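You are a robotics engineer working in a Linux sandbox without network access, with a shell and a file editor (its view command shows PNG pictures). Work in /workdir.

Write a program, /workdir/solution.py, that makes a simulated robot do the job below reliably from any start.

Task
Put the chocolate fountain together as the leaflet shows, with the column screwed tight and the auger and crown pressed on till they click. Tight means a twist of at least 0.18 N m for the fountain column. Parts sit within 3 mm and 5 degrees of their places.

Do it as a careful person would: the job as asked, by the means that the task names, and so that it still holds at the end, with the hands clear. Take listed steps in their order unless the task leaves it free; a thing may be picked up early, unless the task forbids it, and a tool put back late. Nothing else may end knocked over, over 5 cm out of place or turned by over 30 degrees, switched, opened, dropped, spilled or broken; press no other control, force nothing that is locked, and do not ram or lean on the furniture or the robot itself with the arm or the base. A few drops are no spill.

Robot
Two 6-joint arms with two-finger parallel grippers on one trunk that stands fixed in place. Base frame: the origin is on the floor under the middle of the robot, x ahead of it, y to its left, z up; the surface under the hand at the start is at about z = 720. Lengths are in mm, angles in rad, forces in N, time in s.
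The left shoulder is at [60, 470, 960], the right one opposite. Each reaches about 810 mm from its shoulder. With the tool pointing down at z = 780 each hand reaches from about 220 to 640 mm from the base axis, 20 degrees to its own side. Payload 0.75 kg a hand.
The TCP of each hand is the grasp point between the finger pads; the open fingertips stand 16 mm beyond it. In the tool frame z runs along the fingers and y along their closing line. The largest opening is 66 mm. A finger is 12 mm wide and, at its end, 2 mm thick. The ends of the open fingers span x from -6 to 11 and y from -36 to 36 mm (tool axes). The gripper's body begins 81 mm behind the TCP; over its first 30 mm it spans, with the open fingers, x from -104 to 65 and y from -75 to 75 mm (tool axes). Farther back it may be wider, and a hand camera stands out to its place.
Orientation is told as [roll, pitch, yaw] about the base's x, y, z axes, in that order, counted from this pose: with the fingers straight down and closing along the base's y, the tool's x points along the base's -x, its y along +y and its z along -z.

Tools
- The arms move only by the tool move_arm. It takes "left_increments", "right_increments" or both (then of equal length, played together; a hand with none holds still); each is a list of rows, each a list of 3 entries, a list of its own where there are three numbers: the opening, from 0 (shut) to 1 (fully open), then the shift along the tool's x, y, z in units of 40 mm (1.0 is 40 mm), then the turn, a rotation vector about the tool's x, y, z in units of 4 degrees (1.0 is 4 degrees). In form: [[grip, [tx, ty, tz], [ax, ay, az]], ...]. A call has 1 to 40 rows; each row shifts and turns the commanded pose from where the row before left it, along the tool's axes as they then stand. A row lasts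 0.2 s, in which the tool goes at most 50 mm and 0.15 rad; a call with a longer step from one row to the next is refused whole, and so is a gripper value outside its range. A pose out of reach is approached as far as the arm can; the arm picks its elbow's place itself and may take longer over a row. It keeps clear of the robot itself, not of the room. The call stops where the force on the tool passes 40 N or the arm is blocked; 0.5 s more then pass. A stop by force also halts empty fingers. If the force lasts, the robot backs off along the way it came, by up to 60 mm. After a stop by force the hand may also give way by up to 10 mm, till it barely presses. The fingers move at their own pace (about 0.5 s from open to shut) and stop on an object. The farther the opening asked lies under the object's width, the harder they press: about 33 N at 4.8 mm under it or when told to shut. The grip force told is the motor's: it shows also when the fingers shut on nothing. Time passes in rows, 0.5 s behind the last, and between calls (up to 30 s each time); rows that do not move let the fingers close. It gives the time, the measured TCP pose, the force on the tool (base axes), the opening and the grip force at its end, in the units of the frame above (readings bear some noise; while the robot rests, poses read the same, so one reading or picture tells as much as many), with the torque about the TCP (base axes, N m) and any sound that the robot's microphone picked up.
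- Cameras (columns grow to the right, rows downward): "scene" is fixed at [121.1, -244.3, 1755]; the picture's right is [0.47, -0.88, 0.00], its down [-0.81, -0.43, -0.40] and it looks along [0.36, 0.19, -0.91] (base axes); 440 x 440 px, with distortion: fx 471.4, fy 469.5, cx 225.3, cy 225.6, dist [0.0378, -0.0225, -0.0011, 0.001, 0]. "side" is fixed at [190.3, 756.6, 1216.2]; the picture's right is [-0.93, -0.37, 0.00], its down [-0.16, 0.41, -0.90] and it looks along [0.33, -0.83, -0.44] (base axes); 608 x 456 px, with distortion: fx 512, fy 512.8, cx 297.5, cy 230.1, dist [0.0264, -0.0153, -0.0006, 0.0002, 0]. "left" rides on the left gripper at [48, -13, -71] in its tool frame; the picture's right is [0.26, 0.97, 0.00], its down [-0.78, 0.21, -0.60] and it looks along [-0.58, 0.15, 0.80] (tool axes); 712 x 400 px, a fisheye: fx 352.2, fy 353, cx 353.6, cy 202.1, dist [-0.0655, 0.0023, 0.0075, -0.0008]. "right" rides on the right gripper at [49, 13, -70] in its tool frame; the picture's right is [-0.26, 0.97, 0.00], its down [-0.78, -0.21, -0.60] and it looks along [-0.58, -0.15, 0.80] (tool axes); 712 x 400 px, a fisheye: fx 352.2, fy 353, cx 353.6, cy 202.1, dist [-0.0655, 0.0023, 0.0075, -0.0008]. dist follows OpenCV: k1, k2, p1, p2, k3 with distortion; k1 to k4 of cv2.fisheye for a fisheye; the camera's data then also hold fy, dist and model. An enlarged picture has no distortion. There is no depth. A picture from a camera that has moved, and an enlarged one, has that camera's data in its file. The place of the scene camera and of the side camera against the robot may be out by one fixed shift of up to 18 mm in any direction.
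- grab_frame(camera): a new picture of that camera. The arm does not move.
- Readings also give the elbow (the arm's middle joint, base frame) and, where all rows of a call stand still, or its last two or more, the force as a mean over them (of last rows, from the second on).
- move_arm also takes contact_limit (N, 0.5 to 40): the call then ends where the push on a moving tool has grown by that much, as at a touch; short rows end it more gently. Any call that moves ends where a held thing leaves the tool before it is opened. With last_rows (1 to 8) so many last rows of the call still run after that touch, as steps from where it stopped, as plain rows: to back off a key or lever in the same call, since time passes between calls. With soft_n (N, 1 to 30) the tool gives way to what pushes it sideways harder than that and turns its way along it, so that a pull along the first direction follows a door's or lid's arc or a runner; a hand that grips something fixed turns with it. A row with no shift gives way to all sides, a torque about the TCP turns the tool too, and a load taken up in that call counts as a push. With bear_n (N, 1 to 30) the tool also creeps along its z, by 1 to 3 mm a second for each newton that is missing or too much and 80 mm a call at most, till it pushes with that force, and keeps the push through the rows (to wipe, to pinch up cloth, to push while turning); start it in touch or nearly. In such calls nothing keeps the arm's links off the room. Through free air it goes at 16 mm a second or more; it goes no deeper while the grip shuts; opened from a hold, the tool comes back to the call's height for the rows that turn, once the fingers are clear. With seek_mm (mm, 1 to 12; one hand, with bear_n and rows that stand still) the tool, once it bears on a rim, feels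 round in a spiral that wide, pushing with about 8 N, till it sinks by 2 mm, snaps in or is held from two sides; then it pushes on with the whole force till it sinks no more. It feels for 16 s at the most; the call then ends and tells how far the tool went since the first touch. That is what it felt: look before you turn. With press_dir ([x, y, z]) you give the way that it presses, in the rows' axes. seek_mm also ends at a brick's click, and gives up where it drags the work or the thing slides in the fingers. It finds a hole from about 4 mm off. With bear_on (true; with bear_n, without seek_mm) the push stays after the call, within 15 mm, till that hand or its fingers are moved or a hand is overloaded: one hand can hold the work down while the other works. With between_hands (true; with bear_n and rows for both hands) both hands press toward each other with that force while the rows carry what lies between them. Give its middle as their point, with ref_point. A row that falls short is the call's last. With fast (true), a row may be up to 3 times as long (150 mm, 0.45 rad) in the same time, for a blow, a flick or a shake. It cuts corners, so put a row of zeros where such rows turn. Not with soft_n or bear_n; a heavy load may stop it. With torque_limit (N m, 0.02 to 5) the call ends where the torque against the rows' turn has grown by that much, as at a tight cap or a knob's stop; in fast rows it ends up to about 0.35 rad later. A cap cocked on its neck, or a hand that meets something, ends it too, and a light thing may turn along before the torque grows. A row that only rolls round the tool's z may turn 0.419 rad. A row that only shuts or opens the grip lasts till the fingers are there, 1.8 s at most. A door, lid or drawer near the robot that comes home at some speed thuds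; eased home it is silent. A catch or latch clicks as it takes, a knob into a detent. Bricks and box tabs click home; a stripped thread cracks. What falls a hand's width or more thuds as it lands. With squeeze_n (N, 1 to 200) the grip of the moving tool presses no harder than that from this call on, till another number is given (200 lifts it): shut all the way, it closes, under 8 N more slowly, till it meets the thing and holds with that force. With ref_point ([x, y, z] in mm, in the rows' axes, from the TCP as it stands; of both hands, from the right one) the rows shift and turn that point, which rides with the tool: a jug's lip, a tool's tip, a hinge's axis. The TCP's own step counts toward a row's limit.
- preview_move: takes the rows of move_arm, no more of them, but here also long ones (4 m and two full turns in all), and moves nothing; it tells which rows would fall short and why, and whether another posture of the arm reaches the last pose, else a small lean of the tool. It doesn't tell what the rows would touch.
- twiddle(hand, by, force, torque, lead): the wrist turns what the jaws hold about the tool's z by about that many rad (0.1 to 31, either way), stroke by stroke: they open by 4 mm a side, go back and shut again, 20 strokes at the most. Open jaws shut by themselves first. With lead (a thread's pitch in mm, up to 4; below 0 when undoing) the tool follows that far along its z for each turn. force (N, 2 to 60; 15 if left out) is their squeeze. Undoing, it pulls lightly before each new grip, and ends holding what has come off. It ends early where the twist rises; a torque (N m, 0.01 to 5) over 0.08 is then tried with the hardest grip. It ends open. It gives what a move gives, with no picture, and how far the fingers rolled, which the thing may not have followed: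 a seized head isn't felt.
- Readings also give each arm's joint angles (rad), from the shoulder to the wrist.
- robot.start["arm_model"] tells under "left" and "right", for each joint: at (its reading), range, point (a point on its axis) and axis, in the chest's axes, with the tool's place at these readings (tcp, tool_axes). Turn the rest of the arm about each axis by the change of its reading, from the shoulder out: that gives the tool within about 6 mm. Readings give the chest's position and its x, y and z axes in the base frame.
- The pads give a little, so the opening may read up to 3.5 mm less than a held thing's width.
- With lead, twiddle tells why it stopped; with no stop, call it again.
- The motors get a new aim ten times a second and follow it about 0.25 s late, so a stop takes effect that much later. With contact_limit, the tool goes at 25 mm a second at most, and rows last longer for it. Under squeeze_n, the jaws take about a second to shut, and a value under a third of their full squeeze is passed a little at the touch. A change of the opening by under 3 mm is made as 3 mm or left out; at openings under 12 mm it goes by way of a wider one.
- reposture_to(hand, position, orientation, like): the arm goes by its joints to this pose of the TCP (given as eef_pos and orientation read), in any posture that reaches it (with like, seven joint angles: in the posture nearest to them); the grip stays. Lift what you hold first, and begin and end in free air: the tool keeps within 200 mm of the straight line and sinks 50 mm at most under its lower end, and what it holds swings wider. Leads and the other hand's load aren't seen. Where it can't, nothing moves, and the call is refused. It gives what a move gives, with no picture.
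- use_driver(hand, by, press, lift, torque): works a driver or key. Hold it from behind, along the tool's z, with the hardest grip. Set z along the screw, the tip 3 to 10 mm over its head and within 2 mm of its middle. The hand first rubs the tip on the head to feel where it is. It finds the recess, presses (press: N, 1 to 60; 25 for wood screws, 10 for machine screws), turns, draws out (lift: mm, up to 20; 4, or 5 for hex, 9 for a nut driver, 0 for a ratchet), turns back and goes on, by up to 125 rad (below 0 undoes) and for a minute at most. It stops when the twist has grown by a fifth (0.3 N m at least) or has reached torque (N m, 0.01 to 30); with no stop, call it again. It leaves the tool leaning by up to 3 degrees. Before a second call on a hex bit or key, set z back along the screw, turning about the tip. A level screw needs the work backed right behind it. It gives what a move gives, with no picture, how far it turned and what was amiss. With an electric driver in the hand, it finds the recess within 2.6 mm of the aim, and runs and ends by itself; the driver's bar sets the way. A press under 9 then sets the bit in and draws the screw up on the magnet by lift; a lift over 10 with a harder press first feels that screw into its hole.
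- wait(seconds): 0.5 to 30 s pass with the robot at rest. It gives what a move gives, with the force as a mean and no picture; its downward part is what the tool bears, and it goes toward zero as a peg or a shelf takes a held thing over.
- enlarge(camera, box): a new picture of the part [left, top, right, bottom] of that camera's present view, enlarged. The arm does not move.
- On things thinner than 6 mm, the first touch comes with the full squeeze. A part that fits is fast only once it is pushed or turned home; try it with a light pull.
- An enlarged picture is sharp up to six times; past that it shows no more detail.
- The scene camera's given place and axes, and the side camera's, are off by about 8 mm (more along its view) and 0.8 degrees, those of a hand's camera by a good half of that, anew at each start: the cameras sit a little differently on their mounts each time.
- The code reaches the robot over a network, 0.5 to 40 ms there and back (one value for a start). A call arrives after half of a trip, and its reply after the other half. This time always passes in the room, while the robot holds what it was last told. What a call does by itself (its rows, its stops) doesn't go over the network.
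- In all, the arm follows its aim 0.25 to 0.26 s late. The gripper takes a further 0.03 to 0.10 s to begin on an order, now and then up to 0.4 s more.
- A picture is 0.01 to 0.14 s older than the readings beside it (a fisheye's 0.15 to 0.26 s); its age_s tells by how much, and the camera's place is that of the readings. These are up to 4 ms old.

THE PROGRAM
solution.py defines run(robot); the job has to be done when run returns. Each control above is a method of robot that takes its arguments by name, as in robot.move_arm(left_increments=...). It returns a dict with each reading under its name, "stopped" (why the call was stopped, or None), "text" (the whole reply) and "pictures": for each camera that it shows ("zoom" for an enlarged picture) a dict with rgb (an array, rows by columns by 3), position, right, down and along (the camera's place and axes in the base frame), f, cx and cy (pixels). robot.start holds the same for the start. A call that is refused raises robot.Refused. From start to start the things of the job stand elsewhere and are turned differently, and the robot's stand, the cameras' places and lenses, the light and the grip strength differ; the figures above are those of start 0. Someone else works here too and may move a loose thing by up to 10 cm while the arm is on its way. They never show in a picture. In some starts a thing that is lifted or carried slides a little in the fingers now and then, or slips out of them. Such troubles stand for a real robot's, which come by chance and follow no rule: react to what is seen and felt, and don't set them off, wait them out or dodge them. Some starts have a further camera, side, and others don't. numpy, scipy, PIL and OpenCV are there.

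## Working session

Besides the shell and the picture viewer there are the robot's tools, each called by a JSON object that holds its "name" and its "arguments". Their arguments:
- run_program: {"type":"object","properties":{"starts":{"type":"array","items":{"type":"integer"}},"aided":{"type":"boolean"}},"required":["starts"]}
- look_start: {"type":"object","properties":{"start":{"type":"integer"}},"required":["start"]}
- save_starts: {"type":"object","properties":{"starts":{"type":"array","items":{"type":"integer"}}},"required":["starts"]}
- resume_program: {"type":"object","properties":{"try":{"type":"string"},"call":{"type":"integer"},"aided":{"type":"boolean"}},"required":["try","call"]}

Start 0 reads:
t: 0.0
left_eef_pos: [324.2, 140.7, 1060.8]
left_orientation: [0.014, 0.009, -0.004]
left_ft_force: [0.2, -0.7, 0.7]
left_moment: [0.03, 0.02, -0.03]
left_opening: 66.0
left_grip_force: 0.1
left_joint angles: [0.895, 0.23, 0.0, 1.267, 0.0, 1.662, 0.892]
left_elbow: [138.8, 371.0, 1238.1]
right_eef_pos: [415.4, -242.8, 1019.3]
right_orientation: [-0.009, 0.012, 0.005]
right_ft_force: [-0.9, -0.2, -0.5]
right_moment: [0.01, -0.06, -0.03]
right_opening: 66.0
right_grip_force: 0.1
right_joint angles: [0.569, 0.227, 0.0, 1.41, 0.0, 1.52, 0.562]
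right_elbow: [166.1, -401.9, 1238.9]
chest position: [-0.1, 0.1, 960.2]
chest axes: [[1.0, 0.0, 0.0], [0.0, 1.0, 0.0], [0.0, 0.0, 1.0]]
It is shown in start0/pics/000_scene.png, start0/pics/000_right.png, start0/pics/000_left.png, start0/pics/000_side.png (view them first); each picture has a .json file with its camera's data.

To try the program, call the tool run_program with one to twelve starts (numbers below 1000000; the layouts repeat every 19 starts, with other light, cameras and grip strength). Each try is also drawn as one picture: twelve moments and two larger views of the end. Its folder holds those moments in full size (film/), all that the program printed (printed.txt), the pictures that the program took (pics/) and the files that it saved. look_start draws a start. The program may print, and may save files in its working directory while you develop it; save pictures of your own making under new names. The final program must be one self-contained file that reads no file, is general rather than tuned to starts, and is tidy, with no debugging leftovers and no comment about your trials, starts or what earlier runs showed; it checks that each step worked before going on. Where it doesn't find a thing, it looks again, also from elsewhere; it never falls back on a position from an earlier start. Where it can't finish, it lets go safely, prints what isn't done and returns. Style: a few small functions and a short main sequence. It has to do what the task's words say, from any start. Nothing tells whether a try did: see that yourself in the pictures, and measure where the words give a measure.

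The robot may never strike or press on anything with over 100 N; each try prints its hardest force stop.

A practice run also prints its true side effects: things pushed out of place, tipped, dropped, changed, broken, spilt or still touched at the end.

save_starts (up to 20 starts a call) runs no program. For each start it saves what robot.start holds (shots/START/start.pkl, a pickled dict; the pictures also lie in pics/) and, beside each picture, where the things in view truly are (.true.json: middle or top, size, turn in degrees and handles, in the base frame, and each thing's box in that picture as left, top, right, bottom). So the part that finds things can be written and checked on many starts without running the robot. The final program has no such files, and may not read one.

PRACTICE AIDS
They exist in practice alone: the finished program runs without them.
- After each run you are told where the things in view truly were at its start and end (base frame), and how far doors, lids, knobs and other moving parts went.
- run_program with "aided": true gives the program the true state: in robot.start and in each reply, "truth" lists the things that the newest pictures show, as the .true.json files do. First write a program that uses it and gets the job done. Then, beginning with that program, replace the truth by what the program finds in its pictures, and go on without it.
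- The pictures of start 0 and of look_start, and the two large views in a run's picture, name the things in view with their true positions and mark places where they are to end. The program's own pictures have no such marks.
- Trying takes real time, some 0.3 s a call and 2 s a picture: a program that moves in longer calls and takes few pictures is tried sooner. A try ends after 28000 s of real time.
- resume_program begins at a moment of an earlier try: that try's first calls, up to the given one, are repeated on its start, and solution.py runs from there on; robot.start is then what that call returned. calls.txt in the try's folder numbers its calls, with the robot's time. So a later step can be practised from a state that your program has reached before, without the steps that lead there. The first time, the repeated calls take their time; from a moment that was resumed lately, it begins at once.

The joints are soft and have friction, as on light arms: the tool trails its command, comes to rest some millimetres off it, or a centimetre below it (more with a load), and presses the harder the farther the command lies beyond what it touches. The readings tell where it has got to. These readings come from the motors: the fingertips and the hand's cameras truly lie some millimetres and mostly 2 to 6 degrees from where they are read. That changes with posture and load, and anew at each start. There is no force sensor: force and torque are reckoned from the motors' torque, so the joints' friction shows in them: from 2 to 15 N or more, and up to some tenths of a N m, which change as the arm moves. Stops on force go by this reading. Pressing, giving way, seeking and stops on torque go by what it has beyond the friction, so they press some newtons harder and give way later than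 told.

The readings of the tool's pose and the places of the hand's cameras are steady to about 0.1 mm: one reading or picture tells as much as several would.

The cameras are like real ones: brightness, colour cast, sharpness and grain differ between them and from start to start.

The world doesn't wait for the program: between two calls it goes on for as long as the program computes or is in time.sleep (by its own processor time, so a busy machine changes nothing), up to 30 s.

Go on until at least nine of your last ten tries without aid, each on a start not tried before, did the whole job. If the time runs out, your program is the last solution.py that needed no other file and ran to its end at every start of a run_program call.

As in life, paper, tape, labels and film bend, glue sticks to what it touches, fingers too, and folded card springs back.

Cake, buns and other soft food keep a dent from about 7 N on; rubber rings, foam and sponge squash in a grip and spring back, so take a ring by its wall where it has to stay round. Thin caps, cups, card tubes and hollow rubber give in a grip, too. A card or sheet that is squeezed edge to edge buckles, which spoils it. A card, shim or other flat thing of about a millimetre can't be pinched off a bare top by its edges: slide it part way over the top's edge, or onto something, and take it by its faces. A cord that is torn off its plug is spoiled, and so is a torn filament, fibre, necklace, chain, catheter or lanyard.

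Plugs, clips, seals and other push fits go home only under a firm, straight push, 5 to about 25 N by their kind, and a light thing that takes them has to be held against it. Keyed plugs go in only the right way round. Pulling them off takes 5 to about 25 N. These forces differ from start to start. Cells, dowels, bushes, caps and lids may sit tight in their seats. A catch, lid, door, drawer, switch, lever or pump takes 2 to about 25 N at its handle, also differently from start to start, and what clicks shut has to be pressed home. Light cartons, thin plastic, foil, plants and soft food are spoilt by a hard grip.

```bash
cd /workdir; ls -laR . | head -50; for f in start0/pics/*.json; do echo $f; cat $f; echo; done; nproc; free -g; python3 -c "import cv2, scipy, numpy; print(cv2.__version__, scipy.__version__, numpy.__version__)"
```

```text
.:
total 16
drwxr-xr-x  4 agent agent 4096 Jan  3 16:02 .
drwxr-xr-x 22 root  root  4096 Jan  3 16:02 ..
drwxr-xr-x  2 agent agent 4096 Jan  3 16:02 pics
drwxr-xr-x  3 agent agent 4096 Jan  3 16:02 start0

./pics:
total 8
drwxr-xr-x 2 agent agent 4096 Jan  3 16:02 .
drwxr-xr-x 4 agent agent 4096 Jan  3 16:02 ..

./start0:
total 12
drwxr-xr-x 3 agent agent 4096 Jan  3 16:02 .
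drwxr-xr-x 4 agent agent 4096 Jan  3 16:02 ..
drwxr-xr-x 2 agent agent 4096 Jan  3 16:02 pics

./start0/pics:
total 1504
drwxr-xr-x 2 agent agent   4096 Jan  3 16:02 .
drwxr-xr-x 3 agent agent   4096 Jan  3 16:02 ..
-rw-r--r-- 1 agent agent    272 Jan  1  1970 000_left.json
-rw-r--r-- 1 agent agent 408030 Jan  1  1970 000_left.png
-rw-r--r-- 1 agent agent    274 Jan  1  1970 000_right.json
-rw-r--r-- 1 agent agent 382580 Jan  1  1970 000_right.png
-rw-r--r-- 1 agent agent    275 Jan  1  1970 000_scene.json
-rw-r--r-- 1 agent agent 325648 Jan  1  1970 000_scene.png
-rw-r--r-- 1 agent agent    275 Jan  1  1970 000_side.json
-rw-r--r-- 1 agent agent 392310 Jan  1  1970 000_side.png
start0/pics/000_left.json
{"position": [276.4, 126.4, 1132.8], "right": [-0.2543, 0.967, 0.0157], "down": [0.7807, 0.1957, 0.5935], "along": [0.5708, 0.1632, -0.8047], "f": 352.2, "cx": 353.6, "cy": 202.1, "fy": 353.0, "dist": [-0.0655, 0.0023, 0.0075, -0.0008], "model": "fisheye", "age_s": 0.206}
start0/pics/000_right.json
{"position": [367.2, -229.0, 1089.4], "right": [0.2491, 0.9685, -0.01], "down": [0.7838, -0.1955, 0.5893], "along": [0.5688, -0.1546, -0.8078], "f": 352.2, "cx": 353.6, "cy": 202.1, "fy": 353.0, "dist": [-0.0655, 0.0023, 0.0075, -0.0008], "model": "fisheye", "age_s": 0.193}
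start0/pics/000_scene.json
{"position": [121.1, -244.3, 1755.0], "right": [0.4738, -0.8806, 0.0], "down": [-0.8055, -0.4334, -0.4042], "along": [0.3559, 0.1915, -0.9147], "f": 471.4, "cx": 225.3, "cy": 225.6, "fy": 469.5, "dist": [0.0378, -0.0225, -0.0011, 0.001, 0], "model": "radial", "age_s": 0.068}
start0/pics/000_side.json
{"position": [190.3, 756.6, 1216.2], "right": [-0.9301, -0.3672, 0.0], "down": [-0.1617, 0.4097, -0.8978], "along": [0.3297, -0.835, -0.4404], "f": 512.0, "cx": 297.5, "cy": 230.1, "fy": 512.8, "dist": [0.0264, -0.0153, -0.0006, 0.0002, 0], "model": "radial", "age_s": 0.099}
2
               total        used        free      shared  buff/cache   available
Mem:               3           0           3           0           0           3
Swap:              0           0           0
4.12.0 1.16.1 2.3.5
```

View /workdir/start0/pics/000_scene.png

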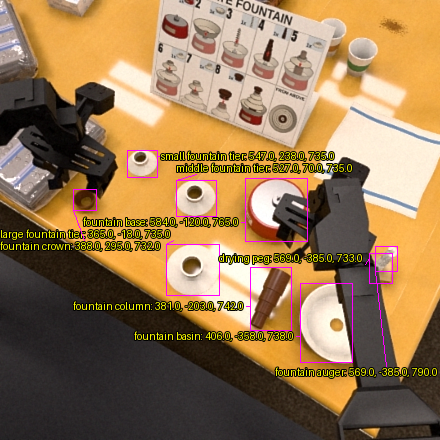

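View /workdir/start0/pics/000_right.png

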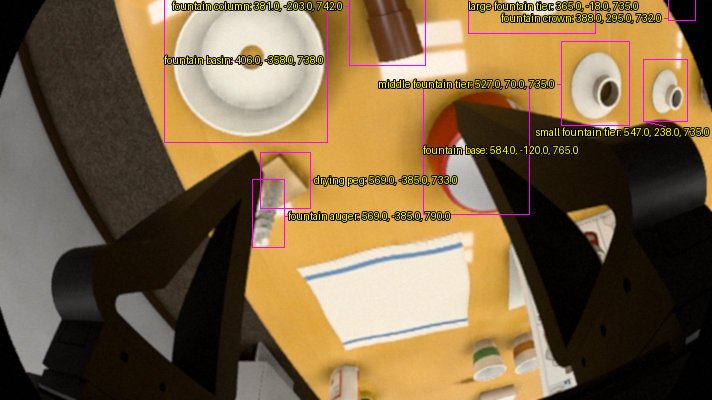

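View /workdir/start0/pics/000_left.png

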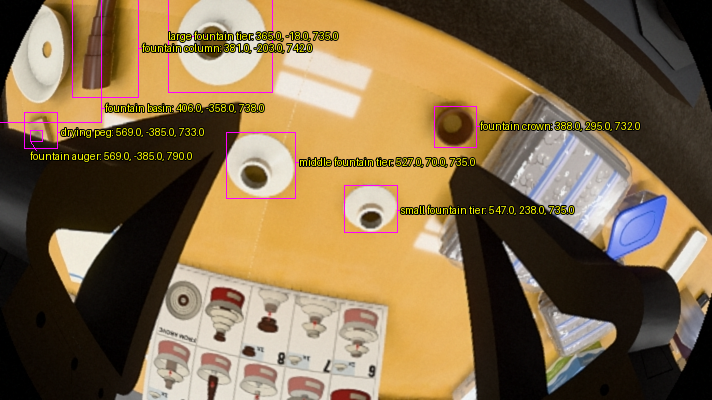

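View /workdir/start0/pics/000_side.png

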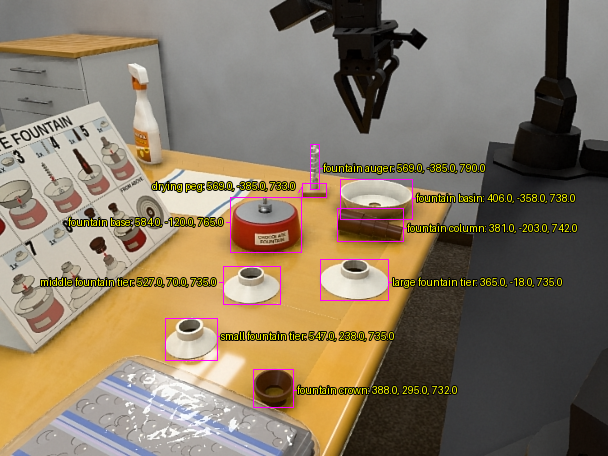

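{"name": "save_starts", "arguments": {"starts": [0,1,2,3,4,5,6,7,8,9,10,11,12,13,14,15,16,17,18]}}

```text
shots/0: start.pkl, pics/000_scene.true.json, pics/000_right.true.json, pics/000_left.true.json, pics/000_side.true.json
shots/1: start.pkl, pics/000_scene.true.json, pics/000_right.true.json, pics/000_left.true.json, pics/000_side.true.json
shots/2: start.pkl, pics/000_scene.true.json, pics/000_right.true.json, pics/000_left.true.json, pics/000_side.true.json
shots/3: start.pkl, pics/000_scene.true.json, pics/000_right.true.json, pics/000_left.true.json, pics/000_side.true.json
shots/4: start.pkl, pics/000_scene.true.json, pics/000_right.true.json, pics/000_left.true.json, pics/000_side.true.json
shots/5: start.pkl, pics/000_scene.true.json, pics/000_right.true.json, pics/000_left.true.json, pics/000_side.true.json
shots/6: start.pkl, pics/000_scene.true.json, pics/000_right.true.json, pics/000_left.true.json, pics/000_side.true.json
shots/7: start.pkl, pics/000_scene.true.json, pics/000_right.true.json, pics/000_left.true.json, pics/000_side.true.json
shots/8: start.pkl, pics/000_scene.true.json, pics/000_right.true.json, pics/000_left.true.json, pics/000_side.true.json
shots/9: start.pkl, pics/000_scene.true.json, pics/000_right.true.json, pics/000_left.true.json, pics/000_side.true.json
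shots/10: start.pkl, pics/000_scene.true.json, pics/000_right.true.json, pics/000_left.true.json, pics/000_side.true.json
shots/11: start.pkl, pics/000_scene.true.json, pics/000_right.true.json, pics/000_left.true.json, pics/000_side.true.json
shots/12: start.pkl, pics/000_scene.true.json, pics/000_right.true.json, pics/000_left.true.json, pics/000_side.true.json
shots/13: start.pkl, pics/000_scene.true.json, pics/000_right.true.json, pics/000_left.true.json, pics/000_side.true.json
shots/14: start.pkl, pics/000_scene.true.json, pics/000_right.true.json, pics/000_left.true.json, pics/000_side.true.json
shots/15: start.pkl, pics/000_scene.true.json, pics/000_right.true.json, pics/000_left.true.json, pics/000_side.true.json
shots/16: start.pkl, pics/000_scene.true.json, pics/000_right.true.json, pics/000_left.true.json, pics/000_side.true.json
shots/17: start.pkl, pics/000_scene.true.json, pics/000_right.true.json, pics/000_left.true.json, pics/000_side.true.json
shots/18: start.pkl, pics/000_scene.true.json, pics/000_right.true.json, pics/000_left.true.json, pics/000_side.true.json
```

{"name": "look_start", "arguments": {"start": 1}}

```text
t: 0.0
left_eef_pos: [351.6, 0.7, 956.2]
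left_orientation: [0.017, 0.011, -0.005]
left_ft_force: [-0.3, -1.2, -0.1]
left_moment: [0.02, 0.02, 0.01]
left_opening: 66.1
left_grip_force: 0.0
left_joint angles: [1.016, 0.808, 0.0, 0.656, 0.0, 1.696, 1.009]
left_elbow: [196.1, 251.0, 1124.0]
right_eef_pos: [365.3, -397.2, 1037.3]
right_orientation: [-0.007, 0.014, -0.003]
right_ft_force: [-0.9, -0.2, 0.5]
right_moment: [0.03, -0.04, 0.02]
right_opening: 66.1
right_grip_force: 0.0
right_joint angles: [0.236, -0.136, 0.0, 1.801, -0.003, 1.492, 0.239]
right_elbow: [77.9, -466.1, 1265.2]
chest position: [0.1, 0.0, 959.9]
chest axes: [[1.0, -0.0001, 0.0], [0.0001, 1.0, 0.0], [0.0, 0.0, 1.0]]
pictures: runs/002_start1/pics/000_scene.png, runs/002_start1/pics/000_right.png, runs/002_start1/pics/000_left.png, runs/002_start1/pics/000_side.png
```

```bash
cd /workdir; ls shots/0 shots/0/pics; cat shots/0/pics/000_scene.true.json; echo; python3 -c "
import pickle
s=pickle.load(open('shots/0/start.pkl','rb'))
for k,v in s.items():
    if k=='pictures':
        for c,p in v.items(): print(c,{a:(b.shape if a=='rgb' else b) for a,b in p.items()})
    else: print(k,repr(v))
"
```

```text
shots/0:
pics
start.pkl

shots/0/pics:
000_left.json
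000_left.png
000_left.true.json
000_right.json
000_right.png
000_right.true.json
000_scene.json
000_scene.png
000_scene.true.json
000_side.json
000_side.png
000_side.true.json
{"time_s": 0.0, "things": [{"name": "fountain base", "centre": [584.0, -120.0, 765.0], "size": [148.0, 148.0, 90.0], "yaw": -145.0, "tilt": 0, "foot_top_z": [720.0, 810.0], "box": [245, 178, 307, 241]}, {"name": "fountain basin", "centre": [406.0, -358.0, 738.0], "size": [168.0, 168.0, 36.0], "yaw": -167.0, "tilt": 0, "foot_top_z": [720.0, 756.0], "box": [300, 283, 352, 362]}, {"name": "large fountain tier", "centre": [365.0, -18.0, 735.0], "size": [122.0, 122.0, 31.0], "yaw": 71.0, "tilt": 0, "foot_top_z": [720.0, 751.0], "box": [166, 244, 219, 295]}, {"name": "middle fountain tier", "centre": [527.0, 70.0, 735.0], "size": [98.0, 98.0, 31.0], "yaw": 89.0, "tilt": 0, "foot_top_z": [720.0, 751.0], "box": [176, 180, 216, 216]}, {"name": "small fountain tier", "centre": [547.0, 238.0, 735.0], "size": [76.0, 76.0, 31.0], "yaw": -99.0, "tilt": 0, "foot_top_z": [720.0, 751.0], "box": [127, 150, 157, 177]}, {"name": "fountain auger", "centre": [569.0, -385.0, 790.0], "size": [21.0, 21.0, 112.0], "yaw": 109.0, "tilt": 0, "foot_top_z": [734.0, 846.0], "box": [375, 246, 397, 271]}, {"name": "fountain column", "centre": [381.0, -203.0, 742.0], "size": [48.0, 48.0, 132.0], "yaw": -178.0, "tilt": 96, "foot_top_z": [711.0, 773.0], "box": [250, 267, 291, 330]}, {"name": "fountain crown", "centre": [388.0, 295.0, 732.0], "size": [51.0, 51.0, 24.0], "yaw": -71.0, "tilt": 0, "foot_top_z": [720.0, 744.0], "box": [73, 189, 96, 210]}, {"name": "drying peg", "centre": [569.0, -385.0, 733.0], "size": [60.0, 60.0, 27.0], "yaw": 109.0, "tilt": 0, "foot_top_z": [720.0, 747.0], "box": [369, 253, 392, 283]}]}
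stopped None
text 't: 0.0\nleft_eef_pos: [324.2, 140.7, 1060.8]\nleft_orientation: [0.014, 0.009, -0.004]\nleft_ft_force: [0.2, -0.7, 0.7]\nleft_moment: [0.03, 0.02, -0.03]\nleft_opening: 66.0\nleft_grip_force: 0.1\nleft_joint angles: [0.895, 0.23, 0.0, 1.267, 0.0, 1.662, 0.892]\nleft_elbow: [138.8, 371.0, 1238.1]\nright_eef_pos: [415.4, -242.8, 1019.3]\nright_orientation: [-0.009, 0.012, 0.005]\nright_ft_force: [-0.9, -0.2, -0.5]\nright_moment: [0.01, -0.06, -0.03]\nright_opening: 66.0\nright_grip_force: 0.1\nright_joint angles: [0.569, 0.227, 0.0, 1.41, 0.0, 1.52, 0.562]\nright_elbow: [166.1, -401.9, 1238.9]\nchest position: [-0.1, 0.1, 960.2]\nchest axes: [[1.0, 0.0, 0.0], [0.0, 1.0, 0.0], [0.0, 0.0, 1.0]]'
t 0.0
left_eef_pos [324.2, 140.7, 1060.8]
left_orientation [0.014, 0.009, -0.004]
left_ft_force [0.2, -0.7, 0.7]
left_moment [0.03, 0.02, -0.03]
left_opening 66.0
left_grip_force 0.1
left_joint angles [0.895, 0.23, 0.0, 1.267, 0.0, 1.662, 0.892]
left_elbow [138.8, 371.0, 1238.1]
right_eef_pos [415.4, -242.8, 1019.3]
right_orientation [-0.009, 0.012, 0.005]
right_ft_force [-0.9, -0.2, -0.5]
right_moment [0.01, -0.06, -0.03]
right_opening 66.0
right_grip_force 0.1
right_joint angles [0.569, 0.227, 0.0, 1.41, 0.0, 1.52, 0.562]
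right_elbow [166.1, -401.9, 1238.9]
chest position [-0.1, 0.1, 960.2]
chest axes [[1.0, 0.0, 0.0], [0.0, 1.0, 0.0], [0.0, 0.0, 1.0]]
scene {'position': array([ 121.1, -244.3, 1755. ]), 'right': array([ 0.4738, -0.8806,  0.    ]), 'down': array([-0.8055, -0.4334, -0.4042]), 'along': array([ 0.3559,  0.1915, -0.9147]), 'f': 471.4, 'cx': 225.3, 'cy': 225.6, 'fy': 469.5, 'dist': array([ 0.0378, -0.0225, -0.0011,  0.001 ,  0.    ]), 'model': 'radial', 'age_s': 0.068, 'rgb': (440, 440, 3)}
right {'position': array([ 367.2, -229. , 1089.4]), 'right': array([ 0.2491,  0.9685, -0.01  ]), 'down': array([ 0.7838, -0.1955,  0.5893]), 'along': array([ 0.5688, -0.1546, -0.8078]), 'f': 352.2, 'cx': 353.6, 'cy': 202.1, 'fy': 353.0, 'dist': array([-0.0655,  0.0023,  0.0075, -0.0008]), 'model': 'fisheye', 'age_s': 0.193, 'rgb': (400, 712, 3)}
left {'position': array([ 276.4,  126.4, 1132.8]), 'right': array([-0.2543,  0.967 ,  0.0157]), 'down': array([0.7807, 0.1957, 0.5935]), 'along': array([ 0.5708,  0.1632, -0.8047]), 'f': 352.2, 'cx': 353.6, 'cy': 202.1, 'fy': 353.0, 'dist': array([-0.0655,  0.0023,  0.0075, -0.0008]), 'model': 'fisheye', 'age_s': 0.206, 'rgb': (400, 712, 3)}
side {'position': array([ 190.3,  756.6, 1216.2]), 'right': array([-0.9301, -0.3672,  0.    ]), 'down': array([-0.1617,  0.4097, -0.8978]), 'along': array([ 0.3297, -0.835 , -0.4404]), 'f': 512.0, 'cx': 297.5, 'cy': 230.1, 'fy': 512.8, 'dist': array([ 0.0264, -0.0153, -0.0006,  0.0002,  0.    ]), 'model': 'radial', 'age_s': 0.099, 'rgb': (456, 608, 3)}
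arm_model {'left': {'at': [0.89535, 0.23056, 0.0, 1.26641, -0.00052, 1.66155, 0.89134], 'range': [[-3.05433, 3.05433], [-1.81514, 1.22173], [0.0, 0.0], [0.03491, 3.10669], [-3.05433, 3.05433], [-1.8326, 2.19911], [-3.05433, 3.05433]], 'point': [[60.0, 470.0, -48.1], [60.0, 470.0, 0.0], [60.0, 470.0, 0.0], [139.1, 371.3, 278.5], [263.8, 215.6, 293.2], [326.2, 137.8, 300.6], [325.1, 139.2, 195.9]], 'axis': [[0.0, 0.0, -1.0], [0.7804, 0.6252, 0.0], [0.0, 0.0, 0.0], [0.7804, 0.6252, 0.0], [-0.6235, 0.7783, -0.0738], [0.7804, 0.6253, 0.0006], [0.0101, -0.0135, 0.9999]], 'slides': [False, False, False, False, False, False, False], 'tcp': [324.2, 140.5, 100.9], 'tool_axes': [[-1.0, 0.003, 0.0093], [0.0032, 0.9999, 0.0135], [-0.0093, 0.0135, -0.9999]]}, 'right': {'at': [0.5688, 0.22724, 0.0, 1.4097, 0.00052, 1.52053, 0.56235], 'range': [[-3.05433, 3.05433], [-1.81514, 1.22173], [0.0, 0.0], [0.03491, 3.10669], [-3.05433, 3.05433], [-1.8326, 2.19911], [-3.05433, 3.05433]], 'point': [[60.0, -470.0, -48.0], [60.0, -470.0, 0.0], [60.0, -470.0, 0.0], [165.8, -402.4, 278.9], [334.0, -294.9, 265.7], [418.1, -241.1, 259.1], [416.6, -242.0, 154.3]], 'axis': [[0.0, 0.0, 1.0], [-0.5386, 0.8426, 0.0], [0.0, 0.0, 0.0], [-0.5386, 0.8426, 0.0], [0.8407, 0.5374, -0.0661], [-0.5385, 0.8426, 0.0004], [-0.0136, -0.0082, -0.9999]], 'slides': [False, False, False, False, False, False, False], 'tcp': [415.4, -242.8, 59.3], 'tool_axes': [[-0.9999, -0.0056, 0.0128], [-0.0057, 1.0, -0.0081], [-0.0128, -0.0082, -0.9999]]}}
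```

```bash
cd /workdir; mkdir -p tmp; python3 -c "
import pickle,numpy as np,cv2
for name,rng in (('a',range(0,9)),('b',range(9,19))):
    ims=[]
    for i in rng:
        s=pickle.load(open(f'shots/{i}/start.pkl','rb'))
        im=s['pictures']['scene']['rgb'][:,:,::-1].copy()
        print(i,im.shape,list(s['pictures']),s['pictures']['scene']['position'],s['pictures']['scene']['along'],s['pictures']['scene']['f'], s['pictures'].get('side',{}).get('position'))
        im=cv2.resize(im,(440,440))
        cv2.putText(im,str(i),(5,25),0,1,(0,255,0),2)
        ims.append(im)
    while len(ims)%4: ims.append(ims[0]*0)
    cv2.imwrite(f'tmp/m{name}.png',np.vstack([np.hstack(ims[j:j+4]) for j in range(0,len(ims),4)]))
"
```

```text
0 (440, 440, 3) ['scene', 'right', 'left', 'side'] [ 121.1 -244.3 1755. ] [ 0.3559  0.1915 -0.9147] 471.4 [ 190.3  756.6 1216.2]
1 (440, 440, 3) ['scene', 'right', 'left', 'side'] [ 514.  -313.1 1841.8] [-0.0352  0.1532 -0.9876] 344.2 [ 275.2  698.  1076.2]
2 (440, 440, 3) ['scene', 'right', 'left', 'side'] [ 183.   -20.3 1832.4] [ 0.2188  0.0455 -0.9747] 357.9 [ 350.8  810.1 1267.5]
3 (440, 440, 3) ['scene', 'right', 'left', 'side'] [ 617.1  119.8 1866.3] [-0.1507  0.1199 -0.9813] 371.7 [ 383.4 1090.1 1239.3]
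4 (440, 440, 3) ['scene', 'right', 'left', 'side'] [ 244.5 -185.6 1841.5] [ 0.2603  0.0559 -0.9639] 486.6 [ 273.5 1117.7 1208.2]
5 (440, 440, 3) ['scene', 'right', 'left', 'side'] [ 161.4  159.8 1764.5] [ 0.3473 -0.1914 -0.918 ] 465.4 [ 225.5  768.  1198.8]
6 (440, 440, 3) ['scene', 'right', 'left', 'side'] [ 288.4 -308.8 1769.2] [ 0.2257  0.252  -0.941 ] 438.1 [  86.5  678.5 1125.6]
7 (440, 440, 3) ['scene', 'right', 'left', 'side'] [ 558.3   29.  1883.9] [-0.123   0.0716 -0.9898] 381.8 [ 408.6  907.8 1286.5]
8 (440, 440, 3) ['scene', 'right', 'left', 'side'] [ 314.    41.8 1858. ] [ 0.1992 -0.0326 -0.9794] 385.3 [ 537.3  845.9 1064.3]
9 (440, 440, 3) ['scene', 'right', 'left', 'side'] [ 227.2  241.9 1791.5] [ 0.2612 -0.0655 -0.9631] 417.1 [ 140.6 -751.2 1115.4]
10 (440, 440, 3) ['scene', 'right', 'left', 'side'] [ 321.2 -362.2 1821.5] [ 0.1629  0.3008 -0.9397] 433.4 [-207.8  395.2 1236.7]
11 (440, 440, 3) ['scene', 'right', 'left', 'side'] [ 286.9  -99.7 1865.8] [ 0.2236  0.0926 -0.9703] 482.7 [ 197.4 1155.1 1381.7]
12 (440, 440, 3) ['scene', 'right', 'left', 'side'] [ 250.6  -66.9 1863.8] [ 0.2147  0.0143 -0.9766] 440.4 [ 503.3  805.7 1188.4]
13 (440, 440, 3) ['scene', 'right', 'left', 'side'] [ 2.3930e+02 -9.0000e-01  1.8522e+03] [ 0.2007  0.0098 -0.9796] 397.0 [ -121.9 -1206.8  1179.7]
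14 (440, 440, 3) ['scene', 'right', 'left', 'side'] [ 228.   107.  1839.6] [ 0.2741  0.0342 -0.9611] 487.9 [ 470.  1030.3 1275.4]
15 (440, 440, 3) ['scene', 'right', 'left', 'side'] [ -26.8  -65.3 2098.3] [ 0.3683  0.0954 -0.9248] 593.8 [ 281.1  973.1 1242.1]
16 (440, 440, 3) ['scene', 'right', 'left', 'side'] [ 244.7  356.6 2101.9] [ 0.2239 -0.2811 -0.9332] 587.3 [ 144.7  758.9 1139. ]
17 (440, 440, 3) ['scene', 'right', 'left', 'side'] [ 128.1 -227.3 1792. ] [ 0.3424  0.2226 -0.9128] 465.9 [ 146.4 1138.3 1226.3]
18 (440, 440, 3) ['scene', 'right', 'left', 'side'] [ 532.  -186.2 1806.5] [-0.0608 -0.0146 -0.998 ] 438.1 [  424.6 -1081.8  1148.8]
```

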